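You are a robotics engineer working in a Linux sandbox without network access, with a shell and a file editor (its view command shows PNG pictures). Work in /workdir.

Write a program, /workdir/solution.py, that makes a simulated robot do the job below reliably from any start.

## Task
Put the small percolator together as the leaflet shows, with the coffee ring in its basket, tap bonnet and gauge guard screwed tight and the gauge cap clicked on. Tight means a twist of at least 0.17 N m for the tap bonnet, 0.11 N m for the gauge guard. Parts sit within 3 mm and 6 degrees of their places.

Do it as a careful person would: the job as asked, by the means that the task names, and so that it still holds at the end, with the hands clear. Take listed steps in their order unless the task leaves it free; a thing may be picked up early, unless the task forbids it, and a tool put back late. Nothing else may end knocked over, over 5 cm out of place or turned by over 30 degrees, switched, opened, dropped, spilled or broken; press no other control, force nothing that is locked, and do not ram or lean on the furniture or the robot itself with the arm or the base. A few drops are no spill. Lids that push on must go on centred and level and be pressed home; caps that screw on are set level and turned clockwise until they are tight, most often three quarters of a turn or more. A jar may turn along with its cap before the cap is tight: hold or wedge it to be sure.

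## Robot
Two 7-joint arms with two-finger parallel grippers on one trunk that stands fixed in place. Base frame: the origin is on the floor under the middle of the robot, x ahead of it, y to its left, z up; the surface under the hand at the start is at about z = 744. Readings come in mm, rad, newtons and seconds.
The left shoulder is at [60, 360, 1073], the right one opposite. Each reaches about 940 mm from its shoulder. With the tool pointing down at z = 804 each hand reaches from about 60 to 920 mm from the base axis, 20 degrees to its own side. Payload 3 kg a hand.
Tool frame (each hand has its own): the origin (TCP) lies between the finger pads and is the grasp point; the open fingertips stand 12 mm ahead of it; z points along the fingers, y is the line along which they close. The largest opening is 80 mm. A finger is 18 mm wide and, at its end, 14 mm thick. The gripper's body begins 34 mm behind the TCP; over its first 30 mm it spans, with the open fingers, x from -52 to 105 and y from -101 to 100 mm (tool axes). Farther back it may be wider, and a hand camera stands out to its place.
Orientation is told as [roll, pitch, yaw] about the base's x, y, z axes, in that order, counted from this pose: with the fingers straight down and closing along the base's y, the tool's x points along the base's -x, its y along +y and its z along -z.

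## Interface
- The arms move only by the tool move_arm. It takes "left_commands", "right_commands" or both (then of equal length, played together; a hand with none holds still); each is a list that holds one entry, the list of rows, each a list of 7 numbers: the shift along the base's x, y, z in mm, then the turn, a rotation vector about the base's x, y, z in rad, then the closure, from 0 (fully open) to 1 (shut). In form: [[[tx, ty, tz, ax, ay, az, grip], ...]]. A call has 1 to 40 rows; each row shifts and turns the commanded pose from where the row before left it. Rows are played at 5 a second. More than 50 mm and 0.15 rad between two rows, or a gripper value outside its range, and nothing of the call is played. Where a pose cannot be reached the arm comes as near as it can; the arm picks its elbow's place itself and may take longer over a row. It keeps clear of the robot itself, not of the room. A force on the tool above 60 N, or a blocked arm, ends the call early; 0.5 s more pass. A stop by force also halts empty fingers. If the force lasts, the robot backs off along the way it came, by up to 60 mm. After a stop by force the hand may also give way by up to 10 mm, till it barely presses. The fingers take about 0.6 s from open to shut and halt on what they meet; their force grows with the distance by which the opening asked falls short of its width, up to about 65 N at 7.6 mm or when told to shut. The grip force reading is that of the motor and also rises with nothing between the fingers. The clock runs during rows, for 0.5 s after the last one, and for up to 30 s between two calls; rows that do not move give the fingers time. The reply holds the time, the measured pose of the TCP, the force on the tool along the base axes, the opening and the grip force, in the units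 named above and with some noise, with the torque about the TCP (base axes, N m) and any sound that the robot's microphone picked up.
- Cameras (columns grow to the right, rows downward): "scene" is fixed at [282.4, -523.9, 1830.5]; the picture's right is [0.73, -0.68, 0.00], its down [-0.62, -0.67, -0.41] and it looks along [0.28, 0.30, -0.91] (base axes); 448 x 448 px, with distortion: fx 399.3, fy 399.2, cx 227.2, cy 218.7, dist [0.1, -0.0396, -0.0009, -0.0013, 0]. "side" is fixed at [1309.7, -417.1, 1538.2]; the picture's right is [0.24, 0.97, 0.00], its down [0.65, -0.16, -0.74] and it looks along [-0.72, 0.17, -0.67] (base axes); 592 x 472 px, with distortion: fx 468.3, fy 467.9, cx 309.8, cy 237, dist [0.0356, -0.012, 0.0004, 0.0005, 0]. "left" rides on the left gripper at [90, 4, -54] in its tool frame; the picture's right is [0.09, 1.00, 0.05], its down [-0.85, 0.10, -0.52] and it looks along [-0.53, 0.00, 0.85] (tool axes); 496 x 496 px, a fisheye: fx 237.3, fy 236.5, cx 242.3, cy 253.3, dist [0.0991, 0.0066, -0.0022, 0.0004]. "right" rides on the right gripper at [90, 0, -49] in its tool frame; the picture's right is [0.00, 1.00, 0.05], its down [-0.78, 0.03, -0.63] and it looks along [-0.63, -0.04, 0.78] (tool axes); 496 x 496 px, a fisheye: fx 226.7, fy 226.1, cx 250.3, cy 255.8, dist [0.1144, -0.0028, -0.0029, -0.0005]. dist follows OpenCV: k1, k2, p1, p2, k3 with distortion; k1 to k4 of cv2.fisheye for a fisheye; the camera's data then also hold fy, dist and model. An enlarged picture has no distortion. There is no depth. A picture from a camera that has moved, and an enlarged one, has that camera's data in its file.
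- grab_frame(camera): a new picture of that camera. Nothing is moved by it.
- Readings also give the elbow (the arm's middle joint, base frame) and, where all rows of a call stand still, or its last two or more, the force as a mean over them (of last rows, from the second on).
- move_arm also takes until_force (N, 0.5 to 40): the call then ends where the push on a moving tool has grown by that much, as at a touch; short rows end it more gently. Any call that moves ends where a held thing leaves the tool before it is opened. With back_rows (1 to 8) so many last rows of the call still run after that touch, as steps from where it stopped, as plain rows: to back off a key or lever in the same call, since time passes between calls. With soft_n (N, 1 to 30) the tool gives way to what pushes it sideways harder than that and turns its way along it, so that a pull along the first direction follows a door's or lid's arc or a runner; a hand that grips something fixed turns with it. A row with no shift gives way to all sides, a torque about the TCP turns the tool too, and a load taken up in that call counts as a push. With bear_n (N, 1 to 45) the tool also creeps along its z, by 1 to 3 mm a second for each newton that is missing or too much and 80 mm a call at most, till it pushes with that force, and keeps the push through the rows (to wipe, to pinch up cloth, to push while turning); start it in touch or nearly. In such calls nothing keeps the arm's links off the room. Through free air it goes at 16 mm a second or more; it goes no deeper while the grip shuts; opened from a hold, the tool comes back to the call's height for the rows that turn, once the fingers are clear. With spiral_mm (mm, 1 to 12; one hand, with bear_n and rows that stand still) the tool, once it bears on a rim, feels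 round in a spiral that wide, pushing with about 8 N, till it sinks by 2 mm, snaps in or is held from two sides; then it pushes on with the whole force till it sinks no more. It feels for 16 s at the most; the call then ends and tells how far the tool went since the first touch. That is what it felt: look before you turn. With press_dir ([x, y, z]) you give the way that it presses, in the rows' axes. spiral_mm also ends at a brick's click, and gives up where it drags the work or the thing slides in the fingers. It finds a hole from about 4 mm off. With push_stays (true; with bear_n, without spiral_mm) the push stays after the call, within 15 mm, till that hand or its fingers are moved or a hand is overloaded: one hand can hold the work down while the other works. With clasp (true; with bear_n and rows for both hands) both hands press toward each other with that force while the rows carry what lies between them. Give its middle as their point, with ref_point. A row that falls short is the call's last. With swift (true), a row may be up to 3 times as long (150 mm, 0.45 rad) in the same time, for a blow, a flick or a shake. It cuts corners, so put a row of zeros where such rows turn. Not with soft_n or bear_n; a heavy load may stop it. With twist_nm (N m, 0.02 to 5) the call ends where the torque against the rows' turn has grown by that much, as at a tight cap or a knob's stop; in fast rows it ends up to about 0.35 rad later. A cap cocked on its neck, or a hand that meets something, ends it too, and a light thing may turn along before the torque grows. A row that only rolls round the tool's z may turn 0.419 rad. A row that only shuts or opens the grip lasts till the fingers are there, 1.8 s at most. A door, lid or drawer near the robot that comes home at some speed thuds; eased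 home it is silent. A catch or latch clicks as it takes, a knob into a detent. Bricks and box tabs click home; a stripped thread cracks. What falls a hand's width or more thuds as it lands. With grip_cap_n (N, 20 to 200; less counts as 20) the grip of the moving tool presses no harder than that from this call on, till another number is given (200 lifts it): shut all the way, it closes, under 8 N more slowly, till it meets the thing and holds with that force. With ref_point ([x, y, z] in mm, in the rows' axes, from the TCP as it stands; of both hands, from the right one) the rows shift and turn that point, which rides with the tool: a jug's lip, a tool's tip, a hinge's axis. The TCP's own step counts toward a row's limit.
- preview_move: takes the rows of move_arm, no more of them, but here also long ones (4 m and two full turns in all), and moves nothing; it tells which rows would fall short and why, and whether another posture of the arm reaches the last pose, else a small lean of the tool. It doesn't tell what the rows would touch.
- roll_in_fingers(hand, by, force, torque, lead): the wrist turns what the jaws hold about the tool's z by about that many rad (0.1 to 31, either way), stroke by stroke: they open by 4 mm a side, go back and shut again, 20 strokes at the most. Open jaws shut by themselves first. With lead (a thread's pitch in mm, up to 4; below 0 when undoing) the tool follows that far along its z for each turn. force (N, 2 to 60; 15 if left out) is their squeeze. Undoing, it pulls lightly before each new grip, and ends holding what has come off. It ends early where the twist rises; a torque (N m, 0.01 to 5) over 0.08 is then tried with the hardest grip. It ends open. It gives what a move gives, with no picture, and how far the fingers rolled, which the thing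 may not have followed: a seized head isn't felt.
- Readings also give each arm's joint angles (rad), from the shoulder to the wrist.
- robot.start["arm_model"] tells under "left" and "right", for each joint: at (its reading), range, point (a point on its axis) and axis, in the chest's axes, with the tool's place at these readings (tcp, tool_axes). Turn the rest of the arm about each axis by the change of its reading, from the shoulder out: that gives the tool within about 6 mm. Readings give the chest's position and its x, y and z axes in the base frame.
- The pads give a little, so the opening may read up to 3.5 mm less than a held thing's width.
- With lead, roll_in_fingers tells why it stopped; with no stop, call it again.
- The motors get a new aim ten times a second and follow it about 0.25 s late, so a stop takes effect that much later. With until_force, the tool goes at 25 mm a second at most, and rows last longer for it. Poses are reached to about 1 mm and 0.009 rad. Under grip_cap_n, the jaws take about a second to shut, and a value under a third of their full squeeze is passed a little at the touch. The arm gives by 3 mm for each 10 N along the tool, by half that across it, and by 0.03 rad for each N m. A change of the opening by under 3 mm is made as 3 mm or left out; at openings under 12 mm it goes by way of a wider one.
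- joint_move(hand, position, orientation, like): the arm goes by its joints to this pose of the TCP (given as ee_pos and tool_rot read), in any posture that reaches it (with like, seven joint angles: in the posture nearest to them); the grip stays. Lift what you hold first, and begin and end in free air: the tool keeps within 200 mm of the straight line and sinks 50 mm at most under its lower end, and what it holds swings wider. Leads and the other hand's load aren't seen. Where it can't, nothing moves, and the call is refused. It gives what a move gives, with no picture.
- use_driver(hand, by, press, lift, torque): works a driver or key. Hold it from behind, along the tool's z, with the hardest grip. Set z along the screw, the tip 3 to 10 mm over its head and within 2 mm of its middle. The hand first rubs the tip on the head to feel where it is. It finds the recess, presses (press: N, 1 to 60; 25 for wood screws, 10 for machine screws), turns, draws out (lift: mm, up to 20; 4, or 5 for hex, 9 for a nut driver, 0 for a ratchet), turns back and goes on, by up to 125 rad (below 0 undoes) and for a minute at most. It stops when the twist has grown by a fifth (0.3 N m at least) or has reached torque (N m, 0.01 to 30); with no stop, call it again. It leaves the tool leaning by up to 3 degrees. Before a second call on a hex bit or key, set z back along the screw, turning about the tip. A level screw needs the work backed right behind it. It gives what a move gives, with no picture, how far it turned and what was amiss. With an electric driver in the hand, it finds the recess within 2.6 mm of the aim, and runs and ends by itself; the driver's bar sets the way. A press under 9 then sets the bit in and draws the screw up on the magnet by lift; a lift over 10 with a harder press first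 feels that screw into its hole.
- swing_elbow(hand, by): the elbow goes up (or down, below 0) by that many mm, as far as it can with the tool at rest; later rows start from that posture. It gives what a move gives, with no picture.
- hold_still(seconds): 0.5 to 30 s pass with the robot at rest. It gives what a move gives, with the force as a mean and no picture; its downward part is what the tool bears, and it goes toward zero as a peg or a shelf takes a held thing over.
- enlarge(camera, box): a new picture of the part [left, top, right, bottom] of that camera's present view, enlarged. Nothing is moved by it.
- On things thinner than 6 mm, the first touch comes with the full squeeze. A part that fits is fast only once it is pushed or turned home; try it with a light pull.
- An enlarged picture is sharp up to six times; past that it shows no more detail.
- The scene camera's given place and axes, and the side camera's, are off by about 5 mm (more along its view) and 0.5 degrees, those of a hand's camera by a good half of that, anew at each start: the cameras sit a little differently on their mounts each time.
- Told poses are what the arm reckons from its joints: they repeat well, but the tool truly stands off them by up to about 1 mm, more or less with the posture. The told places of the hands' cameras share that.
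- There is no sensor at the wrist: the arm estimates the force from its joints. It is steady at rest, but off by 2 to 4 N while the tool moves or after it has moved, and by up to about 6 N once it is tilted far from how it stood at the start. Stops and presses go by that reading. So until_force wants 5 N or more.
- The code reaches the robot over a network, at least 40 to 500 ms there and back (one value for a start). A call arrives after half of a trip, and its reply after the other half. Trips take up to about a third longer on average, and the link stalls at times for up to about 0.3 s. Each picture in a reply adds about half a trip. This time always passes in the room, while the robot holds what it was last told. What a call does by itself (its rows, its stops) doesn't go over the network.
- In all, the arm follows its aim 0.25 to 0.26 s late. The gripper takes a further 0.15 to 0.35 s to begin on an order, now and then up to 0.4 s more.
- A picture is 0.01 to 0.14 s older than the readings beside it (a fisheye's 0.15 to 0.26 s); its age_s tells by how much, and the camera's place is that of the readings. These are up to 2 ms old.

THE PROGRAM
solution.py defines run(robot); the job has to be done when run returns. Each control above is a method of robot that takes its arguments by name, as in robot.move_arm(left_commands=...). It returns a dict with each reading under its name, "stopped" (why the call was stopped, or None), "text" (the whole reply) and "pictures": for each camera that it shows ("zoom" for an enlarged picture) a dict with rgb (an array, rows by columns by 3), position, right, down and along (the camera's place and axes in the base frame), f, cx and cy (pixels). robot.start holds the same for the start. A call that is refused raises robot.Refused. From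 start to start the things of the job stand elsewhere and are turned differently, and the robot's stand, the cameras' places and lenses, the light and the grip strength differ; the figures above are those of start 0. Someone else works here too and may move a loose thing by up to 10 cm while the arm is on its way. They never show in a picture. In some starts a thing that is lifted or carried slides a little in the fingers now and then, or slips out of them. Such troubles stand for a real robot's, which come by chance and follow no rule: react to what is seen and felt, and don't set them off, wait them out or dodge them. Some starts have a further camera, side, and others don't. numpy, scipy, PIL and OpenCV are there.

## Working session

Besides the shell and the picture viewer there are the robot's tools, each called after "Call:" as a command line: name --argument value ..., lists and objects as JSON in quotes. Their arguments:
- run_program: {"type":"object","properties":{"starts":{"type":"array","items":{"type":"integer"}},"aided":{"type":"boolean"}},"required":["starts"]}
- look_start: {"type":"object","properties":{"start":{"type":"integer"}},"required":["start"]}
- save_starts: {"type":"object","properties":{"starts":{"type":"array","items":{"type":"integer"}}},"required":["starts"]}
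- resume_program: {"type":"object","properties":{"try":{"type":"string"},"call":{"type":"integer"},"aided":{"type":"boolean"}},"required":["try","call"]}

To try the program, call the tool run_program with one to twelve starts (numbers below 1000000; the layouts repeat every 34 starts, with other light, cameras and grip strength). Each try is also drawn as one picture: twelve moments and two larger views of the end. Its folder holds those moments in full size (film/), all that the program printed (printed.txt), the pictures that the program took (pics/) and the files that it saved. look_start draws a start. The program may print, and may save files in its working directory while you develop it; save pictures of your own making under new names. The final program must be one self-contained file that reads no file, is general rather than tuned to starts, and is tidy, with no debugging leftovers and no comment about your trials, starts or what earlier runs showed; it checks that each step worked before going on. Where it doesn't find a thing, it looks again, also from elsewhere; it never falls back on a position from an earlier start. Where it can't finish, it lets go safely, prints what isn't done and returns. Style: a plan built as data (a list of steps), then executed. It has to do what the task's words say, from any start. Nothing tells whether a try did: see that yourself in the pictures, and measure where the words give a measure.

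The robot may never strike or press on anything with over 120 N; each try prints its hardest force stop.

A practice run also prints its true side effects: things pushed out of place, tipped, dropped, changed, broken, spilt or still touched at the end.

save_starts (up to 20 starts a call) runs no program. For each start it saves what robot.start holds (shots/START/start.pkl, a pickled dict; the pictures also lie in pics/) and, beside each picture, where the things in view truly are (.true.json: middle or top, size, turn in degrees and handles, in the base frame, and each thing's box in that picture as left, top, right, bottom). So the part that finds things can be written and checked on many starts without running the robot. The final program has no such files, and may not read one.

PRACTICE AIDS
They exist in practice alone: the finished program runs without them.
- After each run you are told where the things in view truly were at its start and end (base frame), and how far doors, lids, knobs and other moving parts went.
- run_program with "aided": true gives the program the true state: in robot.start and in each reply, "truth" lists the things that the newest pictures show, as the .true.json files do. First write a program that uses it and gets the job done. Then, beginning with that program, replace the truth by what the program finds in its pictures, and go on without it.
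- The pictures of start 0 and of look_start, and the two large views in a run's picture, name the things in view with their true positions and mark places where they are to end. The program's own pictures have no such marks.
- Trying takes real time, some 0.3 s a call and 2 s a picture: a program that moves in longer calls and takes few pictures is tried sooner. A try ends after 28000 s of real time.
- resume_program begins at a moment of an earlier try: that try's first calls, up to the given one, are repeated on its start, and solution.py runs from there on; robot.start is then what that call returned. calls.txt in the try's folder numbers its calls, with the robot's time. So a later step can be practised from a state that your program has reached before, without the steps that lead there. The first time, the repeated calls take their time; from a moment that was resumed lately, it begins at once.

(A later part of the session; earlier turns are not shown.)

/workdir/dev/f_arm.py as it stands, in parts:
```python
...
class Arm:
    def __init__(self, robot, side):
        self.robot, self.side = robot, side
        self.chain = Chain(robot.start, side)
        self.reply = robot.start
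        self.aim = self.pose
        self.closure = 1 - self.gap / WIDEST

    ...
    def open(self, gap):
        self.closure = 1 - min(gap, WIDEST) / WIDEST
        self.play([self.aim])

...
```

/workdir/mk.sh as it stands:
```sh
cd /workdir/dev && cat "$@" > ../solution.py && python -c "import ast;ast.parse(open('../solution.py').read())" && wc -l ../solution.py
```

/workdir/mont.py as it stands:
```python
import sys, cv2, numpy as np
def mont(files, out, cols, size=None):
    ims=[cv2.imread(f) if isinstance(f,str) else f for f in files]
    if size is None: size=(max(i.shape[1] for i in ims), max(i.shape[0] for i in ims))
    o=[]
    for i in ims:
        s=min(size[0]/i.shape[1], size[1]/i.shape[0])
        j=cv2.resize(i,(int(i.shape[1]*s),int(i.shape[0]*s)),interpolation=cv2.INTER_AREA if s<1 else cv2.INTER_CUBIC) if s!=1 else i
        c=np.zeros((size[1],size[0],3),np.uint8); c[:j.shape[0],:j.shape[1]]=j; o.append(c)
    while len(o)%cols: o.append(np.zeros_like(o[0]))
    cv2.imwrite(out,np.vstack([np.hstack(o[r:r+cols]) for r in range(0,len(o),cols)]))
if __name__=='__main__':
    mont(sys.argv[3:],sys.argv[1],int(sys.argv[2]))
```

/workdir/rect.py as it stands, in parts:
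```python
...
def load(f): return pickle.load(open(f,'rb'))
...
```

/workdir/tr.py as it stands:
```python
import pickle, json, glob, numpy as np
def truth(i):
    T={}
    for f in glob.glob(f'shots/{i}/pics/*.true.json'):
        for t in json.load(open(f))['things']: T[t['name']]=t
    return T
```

Call:
run_program --starts '[8]' --aided true

```text
start 8: the program ran to its end; ended at 1 s after 1 calls; force stops 0; side effects: none; picture: runs/011_start8/film.png
truly, at the start (base frame, mm): pump stem middle [657.0, 132.0, 820.0], turned -48.0 degrees; stem spring middle [605.0, 123.0, 753.0], turned -83.0 degrees; coffee basket middle [595.0, 250.0, 770.0], turned -128.0 degrees; coffee filter ring middle [537.0, -385.0, 754.0], turned -9.0 degrees; spreader plate middle [494.0, 130.0, 753.0], turned 49.0 degrees; percolator lid middle [679.0, -453.0, 769.0], turned 106.0 degrees; tap seat cup middle [473.0, 273.0, 764.0], turned -101.0 degrees; tap spring middle [469.0, 237.0, 752.0], turned -62.0 degrees; sight tube middle [638.0, -337.0, 809.0], turned -89.0 degrees; tap bonnet middle [416.0, 258.0, 773.0], turned -4.0 degrees; gauge guard middle [705.0, -307.0, 808.0], turned -142.0 degrees; gauge cap middle [527.0, -523.0, 757.0], turned 26.0 degrees; small percolator middle [606.0, -97.0, 854.0], turned -46.0 degrees; basket tray middle [548.0, 190.0, 747.0], turned -75.0 degrees; percolator leaflet middle [884.0, 142.0, 874.0], turned -98.0 degrees; lid tray middle [621.0, -421.0, 753.0], turned -81.0 degrees
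truly, at the end (base frame, mm): pump stem middle [657.0, 132.0, 820.0], turned -48.0 degrees; stem spring middle [605.0, 123.0, 753.0], turned -83.0 degrees; coffee basket middle [595.0, 250.0, 770.0], turned -128.0 degrees; coffee filter ring middle [537.0, -385.0, 754.0], turned -9.0 degrees; spreader plate middle [494.0, 130.0, 753.0], turned 49.0 degrees; percolator lid middle [679.0, -453.0, 769.0], turned 106.0 degrees; tap seat cup middle [473.0, 273.0, 764.0], turned -101.0 degrees; tap spring middle [469.0, 237.0, 752.0], turned -62.0 degrees; sight tube middle [638.0, -337.0, 809.0], turned -89.0 degrees; tap bonnet middle [416.0, 258.0, 773.0], turned -4.0 degrees; gauge guard middle [705.0, -307.0, 808.0], turned -142.0 degrees; gauge cap middle [527.0, -523.0, 757.0], turned 26.0 degrees; small percolator middle [606.0, -97.0, 854.0], turned -46.0 degrees; basket tray middle [548.0, 190.0, 747.0], turned -75.0 degrees; percolator leaflet middle [884.0, 142.0, 874.0], turned -98.0 degrees; lid tray middle [621.0, -421.0, 753.0], turned -81.0 degrees
```

```bash
cd /workdir && cat runs/011_start8/log.txt runs/011_start8/calls.txt; python - <<'E'
import pickle
exec(''.join(open(f'dev/{f}.py').read() for f in ('a_geom','b_kin','c_shapes','e_plan','f_arm','g_exp')))
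from tr import truth
S=pickle.load(open('shots/8/start.pkl','rb')); print(S['left_ee_pos'],S['right_ee_pos'])
E
```

```text
pump stem right tilt 0.0 yaws [30. 30.] cost 1.0
TROUBLE move_arm was refused: -0.0012499999999999734 is not a number from 0 to 1
[557.7, 292.0, 1053.5] [612.6, -165.6, 1107.3]cat: runs/011_start8/calls.txt: No such file or directory
```

```bash
cd /workdir && sed -i 's/self.closure = 1 - self.gap \/ WIDEST/self.closure = 1 - min(self.gap, WIDEST) \/ WIDEST/' dev/f_arm.py && sh mk.sh a_geom.py b_kin.py c_shapes.py e_plan.py f_arm.py g_exp.py h_exp.py
```

```text
664 ../solution.py
```

Call:
run_program --starts '[8]' --aided true

```text
start 8: the program ran to its end; ended at 634 s after 382 calls; force stops 1, the hardest at 80 N; side effects: none; picture: runs/012_start8/film.png
truly, at the start (base frame, mm): pump stem middle [657.0, 132.0, 820.0], turned -48.0 degrees; stem spring middle [605.0, 123.0, 753.0], turned -83.0 degrees; coffee basket middle [595.0, 250.0, 770.0], turned -128.0 degrees; coffee filter ring middle [537.0, -385.0, 754.0], turned -9.0 degrees; spreader plate middle [494.0, 130.0, 753.0], turned 49.0 degrees; percolator lid middle [679.0, -453.0, 769.0], turned 106.0 degrees; tap seat cup middle [473.0, 273.0, 764.0], turned -101.0 degrees; tap spring middle [469.0, 237.0, 752.0], turned -62.0 degrees; sight tube middle [638.0, -337.0, 809.0], turned -89.0 degrees; tap bonnet middle [416.0, 258.0, 773.0], turned -4.0 degrees; gauge guard middle [705.0, -307.0, 808.0], turned -142.0 degrees; gauge cap middle [527.0, -523.0, 757.0], turned 26.0 degrees; small percolator middle [606.0, -97.0, 854.0], turned -46.0 degrees; basket tray middle [548.0, 190.0, 747.0], turned -75.0 degrees; percolator leaflet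 middle [884.0, 142.0, 874.0], turned -98.0 degrees; lid tray middle [621.0, -421.0, 753.0], turned -81.0 degrees
truly, at the end (base frame, mm): pump stem middle [626.0, -78.0, 878.0], turned -47.0 degrees; stem spring middle [626.0, -79.0, 882.0], turned -94.0 degrees; coffee basket middle [626.0, -79.0, 915.0], turned -128.0 degrees; coffee filter ring middle [624.0, -75.0, 902.0], turned -13.0 degrees; spreader plate middle [627.0, -77.0, 941.0], turned 49.0 degrees; percolator lid middle [626.0, -77.0, 982.0], turned 107.0 degrees; tap seat cup middle [535.0, -171.0, 853.0], turned -164.0 degrees; tap spring middle [464.0, 239.0, 752.0], turned -63.0 degrees; sight tube middle [636.0, -197.0, 895.0], turned -90.0 degrees; tap bonnet middle [536.0, -168.0, 875.0], turned -55.0 degrees; gauge guard middle [636.0, -197.0, 888.0], turned 42.0 degrees; gauge cap middle [636.0, -197.0, 954.0], turned 72.0 degrees
```

```bash
cd /workdir && grep -v "turn [0-9]\|regrip\|back stop" runs/012_start8/log.txt | cut -c1-230 | head -150
```

```text
pump stem right tilt 0.0 yaws [30. 30.] cost 1.0
   down stop None foot  gap 25.9 gf 0.0 F [-0.1 -2.7 -0.8] T [ 0.38 -0.04 -0.03] []
   shut stop None foot  gap 9.1 gf 23.6 F [-0.2 -2.6 -1.1] T [ 0.39 -0.02 -0.06] []
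   lift stop None foot  gap 9.1 gf 23.5 F [-0.6 -2.2 -3.3] T [ 0.29 -0.12 -0.02] []
   above stop None foot [ 0.09 -0.56 77.6 ] gap 9.1 gf 23.4 F [-1.  -1.  -3.1] T [ 0.1  -0.17  0.05] []
   TRUE in pot frame [ 0.22 -0.49 77.  ] tilt 0 yaw -48.0 pot [626.5 -77.2 741. ] -46.0
   slide [ 0.11 -0.1   0.6 ] [ 0. -0.  0.]
   lowered stop stopped in row 12 (right hand): the force on the tool changed by as much as was asked; the commanded pose now lies on the row's line, as far along as the tool got foot [ 0.08 -0.14 62.1 ] gap 9.1 gf 23.0 F [-0.9 -0
   open stop None foot  gap 18.2 gf 0.0 F [-0.8 -0.7 -1.8] T [ 0.12 -0.15  0.  ] []
   TRUE in pot frame [ 0.91  0.23 62.  ] tilt 0 yaw -48.0 pot [626.5 -77.2 741. ] -46.0
stem spring left tilt 0.0 yaws [-60. -60.] cost 7.82
   down stop None foot  gap 35.3 gf 0.0 F [-4.  1. 11.] T [-0.27 -0.51  0.12] []
   shut stop None foot  gap 17.1 gf 21.6 F [-2.3  0.3 10.4] T [-0.11 -0.47  0.24] []
   lift stop None foot  gap 17.1 gf 22.0 F [ 0.9 -0.2  1.6] T [-0.09  0.18  0.09] []
   above stop None foot [  0.24   0.55 214.22] gap 17.1 gf 21.5 F [-0.9 -0.2  0.7] T [-0.07 -0.08  0.26] []
   TRUE in pot frame [ -0.61   1.5  214.  ] tilt 1 yaw -83.0 pot [626.5 -77.2 741. ] -46.0
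   slide [-0.72  1.05  0.22] [-0.01 -0.02  0.  ]
   lowered stop None foot [-1.1000e-01  1.9000e-01  1.7482e+02] gap 17.1 gf 21.2 F [-1.   0.3  1.5] T [-0.22  0.04  0.34] []
   open stop None foot  gap 26.9 gf 0.2 F [-1.   0.4  1.5] T [-0.23  0.02  0.35] []
   TRUE in pot frame [  1.63  -0.47 133.  ] tilt 0 yaw -95.0 pot [626.5 -77.2 741. ] -46.0
basket left tilt 0.0 yaws [-30. -30.] cost 2.65
   MOVED [595.  250.  745.5] [591.  247.  745.5]
basket left tilt 0.0 yaws [-30. -30.] cost 2.65
   down stop None foot  gap 33.9 gf 0.0 F [ 0.4 -0.4  0.9] T [-0.28 -0.03  0.27] []
   shut stop None foot  gap 17.5 gf 22.0 F [ 0.6 -0.3  0.9] T [-0.25 -0.09  0.29] []
   lift stop None foot  gap 17.5 gf 21.3 F [-0.2 -0.9  0.7] T [ 0.05 -0.12  0.04] []
   above stop None foot [  1.32  -0.38 214.3 ] gap 17.5 gf 22.1 F [-1.4  0.7  1. ] T [-0.2  -0.08  0.13] []
   TRUE in pot frame [  1.63  -0.47 213.5 ] tilt 0 yaw -129.0 pot [626.5 -77.2 741. ] -46.0
   slide [ 0.17 -0.27  0.8 ] [-0. -0. -0.]
   lowered stop stopped in row 21 (left hand): the force on the tool changed by as much as was asked; the commanded pose now lies on the row's line, as far along as the tool got foot [7.500e-01 1.300e-01 1.497e+02] gap 17.5 gf 21.
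   open stop None foot  gap 26.2 gf 0.1 F [-1.9 -0.2  2.8] T [-0.05 -0.19 -0.11] []
   TRUE in pot frame [  0.91   0.23 149.5 ] tilt 0 yaw -129.0 pot [626.5 -77.2 741. ] -46.0
coffee ring right tilt 0.0 yaws [15. 15.] cost 5.92
   down stop None foot  gap 43.0 gf 0.1 F [-0.3 -0.8 -1.2] T [0.15 0.03 0.02] []
   shut stop None foot  gap 35.3 gf 21.0 F [-1.1 -1.1 -0.2] T [ 0.14  0.05 -0.04] []
   lift stop None foot  gap 35.3 gf 20.7 F [ 0.5 -0.6 -3. ] T [ 0.16  0.08 -0.1 ] []
   above stop None foot [ 1.3000e-01 -6.0000e-02  2.1363e+02] gap 35.3 gf 20.0 F [-2.2 -0.1 -1.9] T [ 0.08 -0.22  0.03] []
   TRUE in pot frame [ -1.19  -0.52 213.  ] tilt 0 yaw -8.0 pot [626.5 -77.2 741. ] -46.0
   slide [-0.93  1.04  0.63] [ 0. -0. -0.]
   lowered stop stopped in row 5 (right hand): the force on the tool changed by as much as was asked; the commanded pose now lies on the row's line, as far along as the tool got foot [ -0.24   0.41 209.96] gap 35.3 gf 20.8 F [-1.6
   open stop None foot  gap 41.3 gf 0.3 F [-0.7 -1.4 -1.1] T [ 0.03 -0.18  0.03] []
   TRUE in pot frame [  0.29  -4.74 152.  ] tilt 0 yaw -13.0 pot [626.5 -77.2 741. ] -46.0
spreader plate left tilt 0.0 yaws [-30. -30.] cost 1.0
   MOVED [494. 130. 745.] [488. 129. 745.]
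spreader plate left tilt 0.0 yaws [-30. -30.] cost 1.0
   down stop None foot  gap 43.4 gf 0.0 F [ 0.4 -0.4  0.6] T [-0.27 -0.17  0.09] []
   shut stop None foot  gap 25.9 gf 21.1 F [-0.5 -0.3  1.1] T [-0.13 -0.16  0.2 ] []
   lift stop None foot  gap 25.9 gf 21.4 F [-0.4 -0.4  0.6] T [0.   0.   0.25] []
   above stop None foot [ 1.900e-01 -2.400e-01  2.135e+02] gap 25.9 gf 21.2 F [-0.9 -0.4  1.6] T [-0.01 -0.14  0.07] []
   TRUE in pot frame [  0.22  -0.49 213.  ] tilt 0 yaw 48.0 pot [626.5 -77.2 741. ] -46.0
   slide [0.26 0.04 0.5 ] [-0.01  0.   -0.  ]
   lowered stop stopped in row 19 (left hand): the force on the tool changed by as much as was asked; the commanded pose now lies on the row's line, as far along as the tool got foot [5.000e-02 1.000e-02 1.919e+02] gap 25.9 gf 21.
   open stop None foot  gap 34.6 gf 0.0 F [-0.8  0.2  1.5] T [-0.17  0.03  0.12] []
   TRUE in pot frame [  0.22  -0.49 192.  ] tilt 0 yaw 48.0 pot [626.5 -77.2 741. ] -46.0
lid right tilt 0.0 yaws [15. 15.] cost 0.01
   down stop None foot  gap 49.3 gf 0.1 F [ 0.2 -0.3 -1.9] T [ 0.05 -0.11  0.05] []
   shut stop None foot  gap 33.2 gf 21.4 F [ 0.2 -0.2 -2. ] T [ 0.04 -0.1   0.05] []
   lift stop None foot  gap 33.2 gf 20.5 F [-0.2 -1.4 -3.7] T [ 0.14 -0.03 -0.07] []
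   above stop None foot [ -1.04  -1.58 236.  ] gap 33.2 gf 21.0 F [-1.  -1.5 -2.8] T [ 0.31 -0.15  0.01] []
   TRUE in pot frame [ -0.45  -2.63 234.5 ] tilt 0 yaw 106.0 pot [626.5 -77.2 741. ] -46.0
   slide [1.01 0.61 1.51] [-0.  0.  0.]
   lowered stop stopped in row 11 (right hand): the force on the tool changed by as much as was asked; the commanded pose now lies on the row's line, as far along as the tool got foot [ 1.900e-01 -4.700e-01  2.206e+02] gap 33.2 gf
   press 10 stop None foot [-1.3000e-01 -5.0000e-02  2.1971e+02] gap 32.9 gf 53.0 F [-1.9 -6.   4.1] T [ 0.04 -0.04 -0.03] []
   press 20 stop None foot [-5.7000e-01  1.1000e-01  2.1732e+02] gap 32.9 gf 52.5 F [-5.3 -7.4 18.9] T [ 0.08 -0.03  0.06] []
   press 30 stop None foot [-9.6000e-01  1.7000e-01  2.1742e+02] gap 32.9 gf 52.5 F [-8.3 -9.1 29.6] T [ 0.06 -0.05  0.05] []
   open stop None foot  gap 40.9 gf 0.0 F [-1.  -1.7 -2.1] T [ 0.21 -0.07  0.04] []
   TRUE in pot frame [  0.22  -0.49 217.5 ] tilt 0 yaw 106.0 pot [626.5 -77.2 741. ] -46.0
seat cup right tilt 22.0 yaws [105.  45.] cost 4.54
   MOVED [473. 273. 745.] [469. 272. 745.]
seat cup right tilt 22.0 yaws [105.  45.] cost 4.54
   down stop None foot  gap 23.8 gf 0.2 F [-0.7 -0.5 -2.3] T [ 0.04 -0.12  0.08] []
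   shut stop None foot  gap 4.2 gf 26.5 F [-2.1 -0.9 -3. ] T [ 0.06 -0.27 -0.02] []
   lift stop None foot  gap 4.2 gf 25.7 F [-2.1 -1.5 -1.9] T [ 0.16 -0.16 -0.07] []
   above stop None foot [132.33   1.33 109.9 ] gap 4.5 gf 26.4 F [-0.5 -1.  -1.8] T [ 0.19 -0.19 -0.02] []
   TRUE in pot frame [3.00e-02 1.08e+00 1.10e+02] tilt 0 yaw -164.0 pot [626.5 -77.2 741. ] -46.0
   slide [-1.26  0.22  0.39] [ 0. -0. -0.]
   lowered stop stopped in row 12 (right hand): the force on the tool changed by as much as was asked; the commanded pose now lies on the row's line, as far along as the tool got foot [131.87   1.38  93.3 ] gap 4.2 gf 26.6 F [-0.5
   open stop None foot  gap 16.4 gf 0.0 F [-0.5 -1.7 -1.2] T [ 0.2  -0.15  0.13] []
   TRUE in pot frame [3.00e-02 1.08e+00 9.40e+01] tilt 0 yaw -165.0 pot [626.5 -77.2 741. ] -46.0
tap spring right tilt 22.0 yaws [105.  45.] cost 5.55
   MOVED [469. 237. 745.] [465. 236. 745.]
tap spring right tilt 22.0 yaws [105.  45.] cost 5.55
   down stop stopped in row 5 (right hand): the force on the tool passed its limit at 80 N (the readings are from after the stop); the commanded pose is now the measured one foot  gap 32.2 gf 0.0 F [-1.3 -0.8 -0.4] T [ 0.1  -0.19 
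   shut stop None foot  gap 0.0 gf 41.8 F [-0.6 -1.1 -0.6] T [ 0.05 -0.09  0.12] ['stops so far: 1, the hardest at 80 N']
   lift stop None foot  gap 0.0 gf 42.5 F [-1.6 -1.3 -1.9] T [ 0.06 -0.22  0.01] ['stops so far: 1, the hardest at 80 N']
   above stop None foot [130.96   3.18 122.53] gap 0.0 gf 41.9 F [-1.  -1.2 -0.8] T [ 0.14 -0.17  0.18] ['stops so far: 1, the hardest at 80 N']
   TRUE in pot frame [-233.78 -338.93    4.  ] tilt 0 yaw -63.0 pot [626.5 -77.2 741. ] -46.0
   slide [-178.55  340.86  194.06] [ 0.01 -0.04 -0.01]
   lowered stop stopped in row 40 (right hand): the force on the tool changed by as much as was asked; the commanded pose now lies on the row's line, as far along as the tool got foot [130.6    3.24  78.73] gap 0.0 gf 42.3 F [-0.2
   open stop None foot  gap 24.1 gf 0.2 F [ 0.1 -0.5 -0.9] T [0.05 0.05 0.13] ['stops so far: 1, the hardest at 80 N']
   TRUE in pot frame [-233.78 -338.93    4.  ] tilt 0 yaw -63.0 pot [626.5 -77.2 741. ] -46.0
bonnet right tilt 22.0 yaws [60. 75.] cost 8.23
   MOVED [416. 258. 745.] [428. 234. 745.]
bonnet right tilt 22.0 yaws [45. 75.] cost 8.1
   down stop None foot  gap 50.0 gf 0.0 F [-0.3 -1.7  0.2] T [ 0.29 -0.2   0.24] ['stops so far: 1, the hardest at 80 N']
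   shut stop None foot  gap 33.9 gf 20.4 F [ 1.3 -0.1  1.4] T [ 0.19 -0.25  0.2 ] ['stops so far: 1, the hardest at 80 N']
   lift stop None foot  gap 33.9 gf 21.4 F [-0.5 -1.  -2. ] T [ 0.16 -0.16  0.19] ['stops so far: 1, the hardest at 80 N']
   above stop None foot [130.61  -1.41 121.99] gap 33.9 gf 21.2 F [-1.6 -1.5 -2.3] T [ 0.17 -0.23  0.01] ['stops so far: 1, the hardest at 80 N']
   TRUE in pot frame [  0.54  -1.9  122.  ] tilt 1 yaw 25.0 pot [626.5 -77.2 741. ] -46.0
   slide [ 0.5   0.9  -0.21] [-0.01 -0.01  0.  ]
   lowered stop stopped in row 12 (right hand): the force on the tool changed by as much as was asked; the commanded pose now lies on the row's line, as far along as the tool got foot [130.28  -1.21 106.39] gap 33.9 gf 20.9 F [-1.
   free yaws [-60, -55, -50, -45, -40, -35, -30, -25, -20, -15, -10, -5, 0, 5]
   TRUE in pot frame [ -1.27  -0.84 107.  ] tilt 1 yaw -35.0 pot [626.5 -77.2 741. ] -46.0
   TRUE in pot frame [ -2.15  -0.93 107.02] tilt 2 yaw -100.0 pot [626.5 -77.2 741. ] -46.0
   TRUE in pot frame [ -2.5   -0.88 106.  ] tilt 1 yaw -160.0 pot [626.5 -77.2 741. ] -46.0
   TRUE in pot frame [ -3.53   2.27 106.07] tilt 4 yaw 135.0 pot [626.5 -77.2 741. ] -46.0
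   TRUE in pot frame [ -2.17   0.93 106.04] tilt 3 yaw 69.0 pot [626.5 -77.2 741. ] -46.0
   TRUE in pot frame [ -1.7    0.14 106.21] tilt 7 yaw 2.0 pot [626.5 -77.2 741. ] -46.0
   TRUE in pot frame [ -7.34  -5.2  107.37] tilt 18 yaw -62.0 pot [626.5 -77.2 741. ] -46.0
   open stop None foot  gap 42.3 gf 0.1 F [-1.5 -1.2 -2. ] T [ 0.24 -0.18  0.05] ['stops so far: 1, the hardest at 80 N']
   TRUE in pot frame [ -3.2   -2.78 106.11] tilt 5 yaw -56.0 pot [626.5 -77.2 741. ] -46.0
gauge guard right tilt 15.0 yaws [ 15. 120.] cost 4.59
   down stop None foot  gap 39.2 gf 0.1 F [-0.6 -1.  -1.7] T [ 0.09 -0.15  0.12] ['stops so far: 1, the hardest at 80 N']
   shut stop None foot  gap 20.3 gf 22.1 F [-0.6 -1.1 -2.2] T [ 0.09 -0.18  0.11] ['stops so far: 1, the hardest at 80 N']
   lift stop None foot  gap 20.3 gf 22.0 F [-1.2 -1.5 -1.9] T [ 0.19 -0.2   0.22] ['stops so far: 1, the hardest at 80 N']
   above stop None foot [ 78.41  92.98 102.6 ] gap 20.3 gf 21.6 F [-1.6 -0.9 -1.2] T [ 0.13 -0.23  0.05] ['stops so far: 1, the hardest at 80 N']
   TRUE in pot frame [  1.36   1.59 101.5 ] tilt 0 yaw -37.0 pot [626.5 -77.2 741. ] -46.0
   slide [ 0.81 -0.05  0.92] [-0. -0.  0.]
   lowered stop stopped in row 9 (right hand): the force on the tool changed by as much as was asked; the commanded pose now lies on the row's line, as far along as the tool got foot [78.27 93.38 87.6 ] gap 20.3 gf 22.2 F [-2.3 -1
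   free yaws [-70, -65, -60, -55, -50, -45, -40, -35, -30, -25, -20, -15, -10, -5, 0, 5, 10, 15, 20, 25]
   TRUE in pot frame [-0.72 -0.57 86.5 ] tilt 0 yaw -107.0 pot [626.5 -78.2 741. ] -46.0
   TRUE in pot frame [-0.72 -0.57 86.5 ] tilt 0 yaw 158.0 pot [626.5 -78.2 741. ] -46.0
   TRUE in pot frame [ 0.86 -1.42 85.5 ] tilt 0 yaw 63.0 pot [626.15 -77.85 741.  ] -45.0
   TRUE in pot frame [ 0.86 -1.42 85.5 ] tilt 0 yaw -32.0 pot [627.15 -77.85 741.  ] -45.0
   TRUE in pot frame [ 0.86 -1.42 84.5 ] tilt 0 yaw -127.0 pot [627.15 -77.85 741.  ] -45.0
   TRUE in pot frame [ 0.86 -1.42 84.5 ] tilt 0 yaw 138.0 pot [627.15 -77.85 741.  ] -45.0
   TRUE in pot frame [ 0.86 -1.42 84.5 ] tilt 0 yaw 43.0 pot [627.15 -77.85 741.  ] -45.0
   open stop None foot  gap 30.1 gf 0.0 F [-0.1 -0.7 -3.1] T [0.15 0.09 0.06] ['stops so far: 1, the hardest at 80 N']
   TRUE in pot frame [ 0.86 -1.42 84.5 ] tilt 0 yaw 43.0 pot [627.15 -77.85 741.  ] -45.0
sight tube right tilt 0.0 yaws [45. 45.] cost 0.34
   down stop None foot  gap 30.1 gf 0.0 F [-0.8  0.  -1.7] T [ 0.14 -0.15  0.14] ['stops so far: 1, the hardest at 80 N']
   shut stop None foot  gap 11.9 gf 21.5 F [-0.2 -0.4 -1.3] T [ 0.18 -0.07  0.13] ['stops so far: 1, the hardest at 80 N']
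   lift stop None foot  gap 11.9 gf 21.3 F [ 0.1 -1.4 -1.7] T [0.18 0.07 0.04] ['stops so far: 1, the hardest at 80 N']
   above stop None foot [ 75.85  91.73 219.4 ] gap 11.9 gf 21.8 F [-0.9 -1.2 -1.3] T [ 0.18 -0.1   0.16] ['stops so far: 1, the hardest at 80 N']
   TRUE in pot frame [  0.86  -2.83 218.5 ] tilt 0 yaw -89.0 pot [627.15 -77.85 741.  ] -45.0
   slide [0.56 0.39 0.9 ] [-0. -0.  0.]
   lowered stop None foot [75.91 92.65 94.1 ] gap 11.9 gf 21.4 F [-1.1 -1.   2.3] T [ 0.21 -0.02 -0.03] ['stops so far: 1, the hardest at 80 N']
   open stop None foot  gap 21.0 gf 0.1 F [-0.5 -0.6 -1.6] T [ 0.24 -0.07 -0.01] ['stops so far: 1, the hardest at 80 N']
   TRUE in pot frame [ 1.57 -2.12 90.5 ] tilt 0 yaw -90.0 pot [627.15 -77.85 741.  ] -45.0
gauge cap right tilt 0.0 yaws [15. 60.] cost 0.15
   down stop None foot  gap 45.8 gf 0.0 F [-1.5 -2.3 -1.6] T [ 0.29 -0.12  0.02] ['stops so far: 1, the hardest at 80 N']
   shut stop None foot  gap 28.7 gf 21.7 F [-1.3 -2.3 -2.1] T [ 0.28 -0.18  0.06] ['stops so far: 1, the hardest at 80 N']
   lift stop None foot  gap 28.7 gf 21.3 F [-0.8 -0.6 -2.5] T [ 0.18 -0.06 -0.04] ['stops so far: 1, the hardest at 80 N']
   above stop None foot [ 75.84  91.36 228.8 ] gap 28.7 gf 21.0 F [-1.7 -0.8 -1.9] T [ 0.08 -0.14 -0.05] ['stops so far: 1, the hardest at 80 N']
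   TRUE in pot frame [  1.57  -3.54 229.  ] tilt 0 yaw 72.0 pot [627.15 -77.85 741.  ] -45.0
   slide [ 1.05  1.02 -0.21] [-0.  0. -0.]
   lowered stop stopped in row 17 (right hand): the force on the tool changed by as much as was asked; the commanded pose now lies on the row's line, as far along as the tool got foot [ 75.83  91.93 208.7 ] gap 28.7 gf 21.6 F [-1.
   press 10 stop None foot [ 75.88  93.02 206.  ] gap 28.3 gf 52.9 F [ 1.6 -2.1  0.2] T [ 0.13 -0.15  0.12] ['stops so far: 1, the hardest at 80 N']
   press 20 stop None foot [ 75.24  93.5  201.5 ] gap 28.3 gf 53.2 F [-3.9 -4.1 19.9] T [ 0.06 -0.06  0.06] ['stops so far: 1, the hardest at 80 N']
   press 30 stop None foot [ 75.95  94.74 200.3 ] gap 28.3 gf 53.1 F [-6.4 -7.9 29.7] T [0.17 0.06 0.11] ['heard: snap', 'stops so far: 1, the hardest at 80 N']
```

View /workdir/runs/012_start8/film.png

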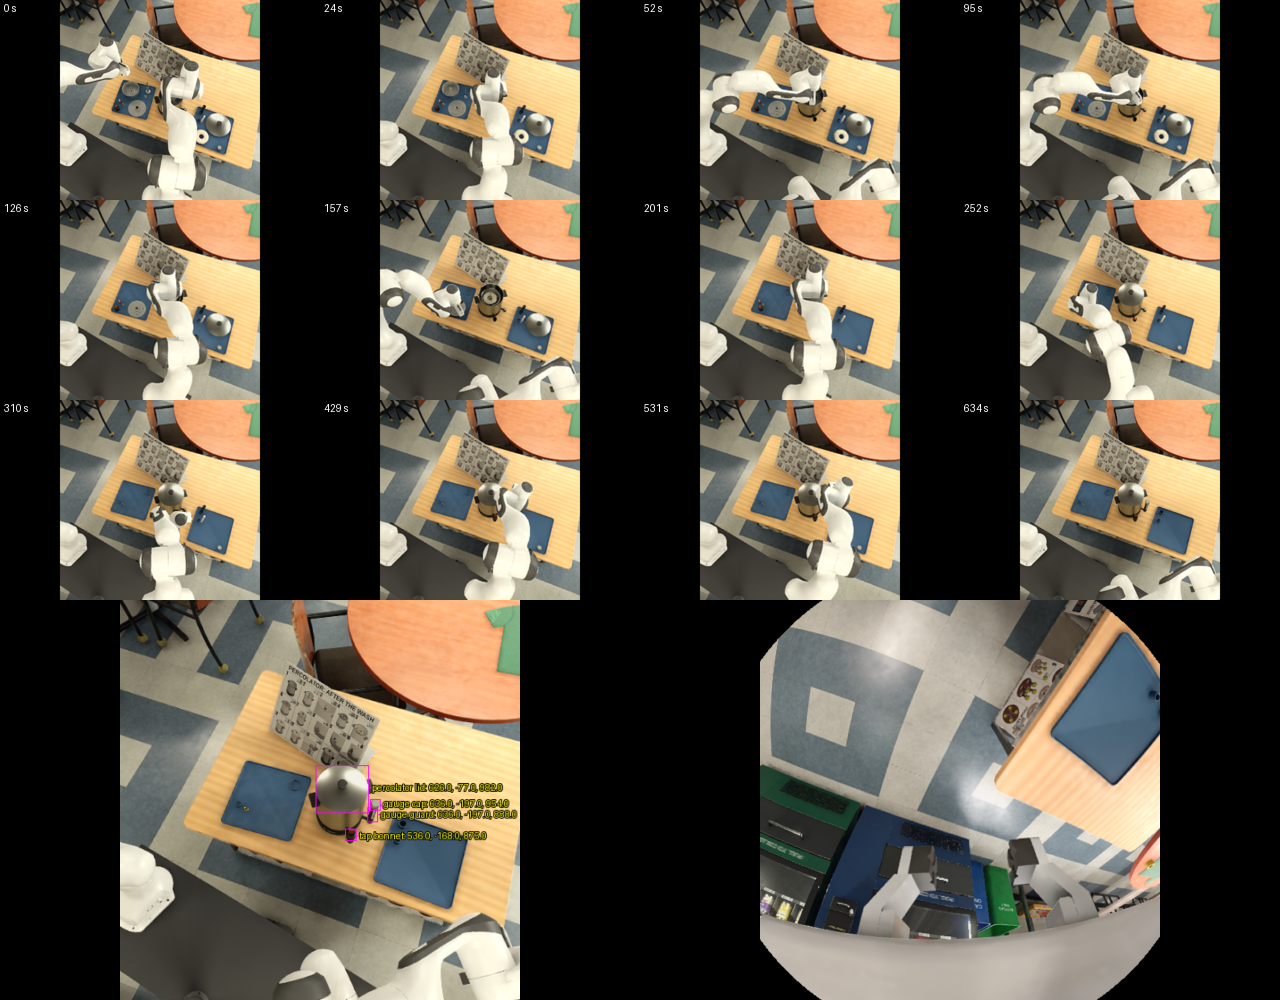

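```bash
cd /workdir && sed -n '/^gauge guard/,/^sight/p' runs/012_start8/log.txt | grep "turn\|regrip\|back" | sed "s/\['stops.*//" | cut -c1-170; tail -3 runs/012_start8/log.txt | cut -c1-200; ls runs/012_start8 | grep png | tr '\n' ' '; python - <<'E'
import pickle,glob
for f in sorted(glob.glob('runs/012_start8/z*.pkl')):
    t={t['name']:t for t in pickle.load(open(f,'rb'))[3]}
    print(f.split('/')[-1],[(t[n]['centre'],t[n]['yaw']) for n in('tap bonnet','basket tray') if n in t]) if int(f.split('/')[-1][1:3])<40 and '_a' in f else 0
E
```

```text
   turn 0 -20 stop None foot [79.06 92.9  87.6 ] gap 20.3 gf 21.8 F [-1.7 -1.3 -2.9] T [ 0.33 -0.52 -0.01] 
   turn 0 -40 stop None foot [79.6  92.55 87.4 ] gap 20.3 gf 22.1 F [-3.4 -1.2 -2.5] T [ 0.3  -0.6  -0.13] 
   turn 0 -60 stop None foot [80.11 91.51 87.4 ] gap 20.3 gf 21.8 F [-0.4 -1.5 -1.4] T [0.14 0.05 0.04] 
   turn 0 -70 stop None foot [79.98 91.48 87.4 ] gap 20.3 gf 22.0 F [-1.  -1.8 -1.1] T [ 0.24 -0.15  0.  ] 
   back stop None foot [77.64 93.43 87.4 ] gap 30.4 gf 0.1 F [-0.6 -1.  -1.7] T [0.16 0.04 0.05] 
   regrip stop None foot [77.71 93.5  87.5 ] gap 21.0 gf 17.2 F [-0.8 -1.2 -1.5] T [ 0.18 -0.01  0.04] 
   turn 1 5 stop None foot [78.03 93.7  87.3 ] gap 20.6 gf 16.7 F [-1.  -0.8 -1.1] T [ 0.13 -0.12  0.11] 
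   turn 1 -15 stop None foot [78.29 93.01 87.1 ] gap 20.6 gf 16.9 F [-1.4 -1.6 -1.2] T [ 0.28 -0.13  0.04] 
   turn 1 -35 stop None foot [78.82 92.84 86.9 ] gap 20.6 gf 16.2 F [-0.6 -1.1 -1.4] T [ 0.13 -0.1   0.06] 
   turn 1 -55 stop None foot [78.57 91.96 87.  ] gap 20.6 gf 16.5 F [-0.9 -0.8 -1.7] T [ 0.15 -0.09  0.21] 
   turn 1 -70 stop None foot [78.72 91.64 86.9 ] gap 20.6 gf 16.3 F [-1.6 -2.1 -1.3] T [ 0.21 -0.24 -0.02] 
   back stop None foot [78.04 94.32 87.2 ] gap 29.7 gf 0.0 F [-1.1 -1.3 -0.7] T [ 0.18 -0.07  0.03] 
   regrip stop None foot [77.99 94.36 87.9 ] gap 21.0 gf 16.1 F [-0.9 -1.4 -1. ] T [ 0.21 -0.04  0.01] 
   turn 2 5 stop None foot [78.71 93.92 87.9 ] gap 21.0 gf 16.4 F [-1.5 -0.4 -2.5] T [ 0.11 -0.01  0.1 ] 
   turn 2 -15 stop None foot [79.13 93.32 87.7 ] gap 21.0 gf 16.4 F [-2.  -0.4 -1.2] T [ 0.04 -0.17  0.02] 
   turn 2 -35 stop None foot [79.62 92.53 87.8 ] gap 21.0 gf 16.6 F [-0.8 -0.6 -1. ] T [ 0.15 -0.13  0.04] 
   turn 2 -55 stop None foot [79.23 92.05 87.6 ] gap 21.0 gf 16.5 F [-3.7 -1.8 -1.5] T [ 0.14 -0.11  0.03] 
   turn 2 -70 stop None foot [79.11 91.55 87.4 ] gap 21.0 gf 16.0 F [-1.5 -1.2 -1.8] T [ 0.19 -0.18  0.13] 
   back stop None foot [77.48 94.7  87.8 ] gap 30.1 gf 0.1 F [-1.4 -0.2 -1.3] T [ 0.08 -0.12  0.04] 
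   regrip stop None foot [77.48 94.56 87.5 ] gap 21.3 gf 16.0 F [-1.3 -0.4 -1.7] T [ 0.14 -0.12  0.03] 
   turn 3 5 stop None foot [78.32 94.23 87.6 ] gap 21.3 gf 16.8 F [-1.6 -0.7 -1.8] T [ 0.28 -0.22  0.03] 
   turn 3 -15 stop None foot [79.22 93.75 87.3 ] gap 21.3 gf 15.9 F [-1.5 -0.5 -2.3] T [ 0.16 -0.15  0.1 ] 
   turn 3 -35 stop None foot [79.22 93.04 87.2 ] gap 21.3 gf 16.2 F [-1.1 -0.8 -0.7] T [ 0.21 -0.08  0.15] 
   turn 3 -55 stop None foot [79.51 92.78 87.  ] gap 21.3 gf 16.9 F [-3.  -2.4 -2.7] T [ 0.26 -0.11  0.14] 
   turn 3 -70 stop None foot [79.24 92.43 87.  ] gap 21.3 gf 15.8 F [-0.9 -2.6 -2. ] T [ 0.27 -0.16  0.16] 
   back stop None foot [77.24 94.69 87.7 ] gap 30.4 gf 0.1 F [-0.7 -0.5 -1.7] T [ 0.09 -0.02  0.03] 
   regrip stop None foot [77.14 94.63 87.7 ] gap 21.7 gf 17.0 F [-0.5 -0.4 -1.8] T [ 0.08 -0.02  0.03] 
   turn 4 5 stop None foot [77.85 94.29 87.7 ] gap 21.7 gf 16.2 F [-0.2  0.  -1.8] T [0.15 0.   0.06] 
   turn 4 -15 stop None foot [78.52 93.82 87.8 ] gap 21.7 gf 16.7 F [-1.2 -0.5 -1.3] T [ 0.23 -0.21  0.04] 
   turn 4 -35 stop None foot [78.48 93.36 87.6 ] gap 21.7 gf 16.1 F [-0.8 -1.1 -1.6] T [ 0.27 -0.14  0.09] 
   turn 4 -55 stop None foot [78.68 92.34 87.2 ] gap 21.7 gf 16.1 F [-1.  -1.3 -1.6] T [ 0.17 -0.21 -0.02] 
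   turn 4 -70 stop None foot [78.52 91.89 87.1 ] gap 21.7 gf 15.8 F [-1.5 -0.4 -1.6] T [ 0.18 -0.19  0.08] 
   back stop None foot [77.4  94.87 86.9 ] gap 29.7 gf 0.0 F [-0.6 -0.4 -1.9] T [0.12 0.   0.04] 
   regrip stop None foot [77.64 95.11 87.7 ] gap 21.7 gf 16.4 F [-0.3  0.1 -2.2] T [0.06 0.08 0.03] 
   turn 5 5 stop None foot [78.38 94.43 87.7 ] gap 21.7 gf 16.0 F [-0.1  0.2 -1.7] T [0.13 0.02 0.04] 
   turn 5 -15 stop None foot [78.72 93.85 87.7 ] gap 21.7 gf 16.3 F [-1.1 -0.9 -1.4] T [ 0.23 -0.17  0.04] 
   turn 5 -35 stop None foot [78.87 93.07 87.5 ] gap 21.7 gf 15.9 F [-0.3  0.  -1.4] T [ 0.11 -0.18  0.04] 
   turn 5 -55 stop None foot [78.89 92.4  87.5 ] gap 21.7 gf 16.2 F [-0.5 -0.5 -2.4] T [ 0.06 -0.13  0.07] 
   turn 5 -70 stop None foot [78.49 91.94 87.4 ] gap 21.7 gf 16.4 F [ 0.2 -1.3 -2.4] T [0.22 0.08 0.16] 
   back stop None foot [77.43 94.6  87.3 ] gap 29.7 gf 0.0 F [-0.9 -1.5 -0.7] T [ 0.2  -0.05 -0.08] 
   regrip stop None foot [77.06 95.09 88.1 ] gap 21.3 gf 17.0 F [-1.2 -1.7 -1.8] T [ 0.25 -0.1  -0.08] 
   turn 6 5 stop None foot [77.75 94.97 88.  ] gap 21.3 gf 16.6 F [-1.4 -1.9 -1.6] T [ 0.31 -0.19  0.05] 
   turn 6 -15 stop None foot [78.52 94.49 87.9 ] gap 21.3 gf 16.9 F [-1.3 -1.3 -2. ] T [ 0.15 -0.1   0.08] 
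   turn 6 -35 stop None foot [78.71 93.66 87.9 ] gap 21.3 gf 16.8 F [-3.4 -1.9 -1.7] T [ 0.06 -0.13  0.02] 
   turn 6 -55 stop None foot [78.97 93.15 87.7 ] gap 21.3 gf 16.5 F [-4.6 -3.  -1.3] T [ 0.26 -0.26  0.07] 
   turn 6 -70 stop None foot [78.67 92.67 87.7 ] gap 21.3 gf 16.9 F [-1.2 -0.5 -1.5] T [ 0.17 -0.1   0.11] 
   back stop None foot [77.06 95.73 88.1 ] gap 30.4 gf 0.0 F [ 0.3 -1.1 -2.3] T [0.19 0.1  0.02] 
   regrip stop None foot [76.46 95.84 87.8 ] gap 21.0 gf 16.3 F [ 0.1 -0.4 -3. ] T [0.14 0.11 0.06] 
   press 30 stop None foot [ 75.95  94.74 200.3 ] gap 28.3 gf 53.1 F [-6.4 -7.9 29.7] T [0.17 0.06 0.11] ['heard: snap', 'stops so far: 1, the hardest at 80 N']
   open stop None foot  gap 38.1 gf 0.0 F [ 0.1 -1.4 -2.5] T [ 0.21 -0.1   0.08] ['stops so far: 1, the hardest at 80 N']
   TRUE in pot frame [  0.86  -1.42 201.  ] tilt 0 yaw 72.0 pot [627.15 -77.85 741.  ] -45.0
film.png z01_pump_stem_a.png z02_pump_stem_b.png z03_pump_stem_c.png z04_pump_stem_d.png z05_stem_spring_a.png z06_stem_spring_b.png z07_stem_spring_c.png z08_stem_spring_d.png z09_basket_a.png z10_basket_a.png z11_basket_b.png z12_basket_c.png z13_basket_d.png z14_coffee_ring_a.png z15_coffee_ring_b.png z16_coffee_ring_c.png z17_coffee_ring_d.png z18_spreader_plate_a.png z19_spreader_plate_a.png z20_spreader_plate_b.png z21_spreader_plate_c.png z22_spreader_plate_d.png z23_lid_a.png z24_lid_b.png z25_lid_c.png z26_lid_d.png z27_seat_cup_a.png z28_seat_cup_a.png z29_seat_cup_b.png z30_seat_cup_c.png z31_seat_cup_d.png z32_tap_spring_a.png z33_tap_spring_a.png z34_tap_spring_b.png z35_tap_spring_c.png z36_tap_spring_d.png z37_bonnet_a.png z38_bonnet_a.png z39_bonnet_b.png z40_bonnet_c.png z48_bonnet_d.png z49_gauge_guard_a.png z50_gauge_guard_b.png z51_gauge_guard_c.png z59_gauge_guard_d.png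 z60_sight_tube_a.png z61_sight_tube_b.png z62_sight_tube_c.png z63_sight_tube_d.png z64_gauge_cap_a.png z65_gauge_cap_b.png z66_gauge_cap_c.png z67_gauge_cap_d.png z01_pump_stem_a.pkl [([416.0, 258.0, 773.0], -4.0), ([548.0, 190.0, 747.0], -75.0)]
z05_stem_spring_a.pkl [([416.0, 258.0, 773.0], -4.0), ([548.0, 190.0, 747.0], -75.0)]
z09_basket_a.pkl [([412.0, 258.0, 773.0], -5.0), ([541.0, 188.0, 747.0], -76.0)]
z10_basket_a.pkl [([412.0, 258.0, 773.0], -5.0), ([541.0, 188.0, 747.0], -76.0)]
z14_coffee_ring_a.pkl [([412.0, 258.0, 773.0], -5.0)]
z18_spreader_plate_a.pkl [([427.0, 232.0, 773.0], -5.0), ([541.0, 188.0, 747.0], -76.0)]
z19_spreader_plate_a.pkl [([427.0, 232.0, 773.0], -5.0), ([541.0, 188.0, 747.0], -76.0)]
z23_lid_a.pkl [([427.0, 232.0, 773.0], -5.0)]
z27_seat_cup_a.pkl [([427.0, 232.0, 773.0], -5.0), ([541.0, 188.0, 747.0], -76.0)]
z28_seat_cup_a.pkl [([427.0, 232.0, 773.0], -5.0), ([541.0, 188.0, 747.0], -76.0)]
z32_tap_spring_a.pkl [([427.0, 232.0, 773.0], -5.0), ([541.0, 188.0, 747.0], -76.0)]
z33_tap_spring_a.pkl [([427.0, 232.0, 773.0], -5.0), ([542.0, 188.0, 747.0], -76.0)]
z37_bonnet_a.pkl [([428.0, 234.0, 773.0], -6.0), ([541.0, 189.0, 747.0], -76.0)]
z38_bonnet_a.pkl [([428.0, 234.0, 773.0], -6.0), ([541.0, 189.0, 747.0], -76.0)]
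```

```bash
cd /workdir/runs/012_start8 && python ../../mont.py ../../v/m.png 4 z02_pump_stem_b.png z04_pump_stem_d.png z06_stem_spring_b.png z08_stem_spring_d.png z11_basket_b.png z15_coffee_ring_b.png z17_coffee_ring_d.png z22_spreader_plate_d.png z29_seat_cup_b.png z31_seat_cup_d.png z39_bonnet_b.png z50_gauge_guard_b.png z59_gauge_guard_d.png z61_sight_tube_b.png z65_gauge_cap_b.png z67_gauge_cap_d.png
```

```text
(no output)
```

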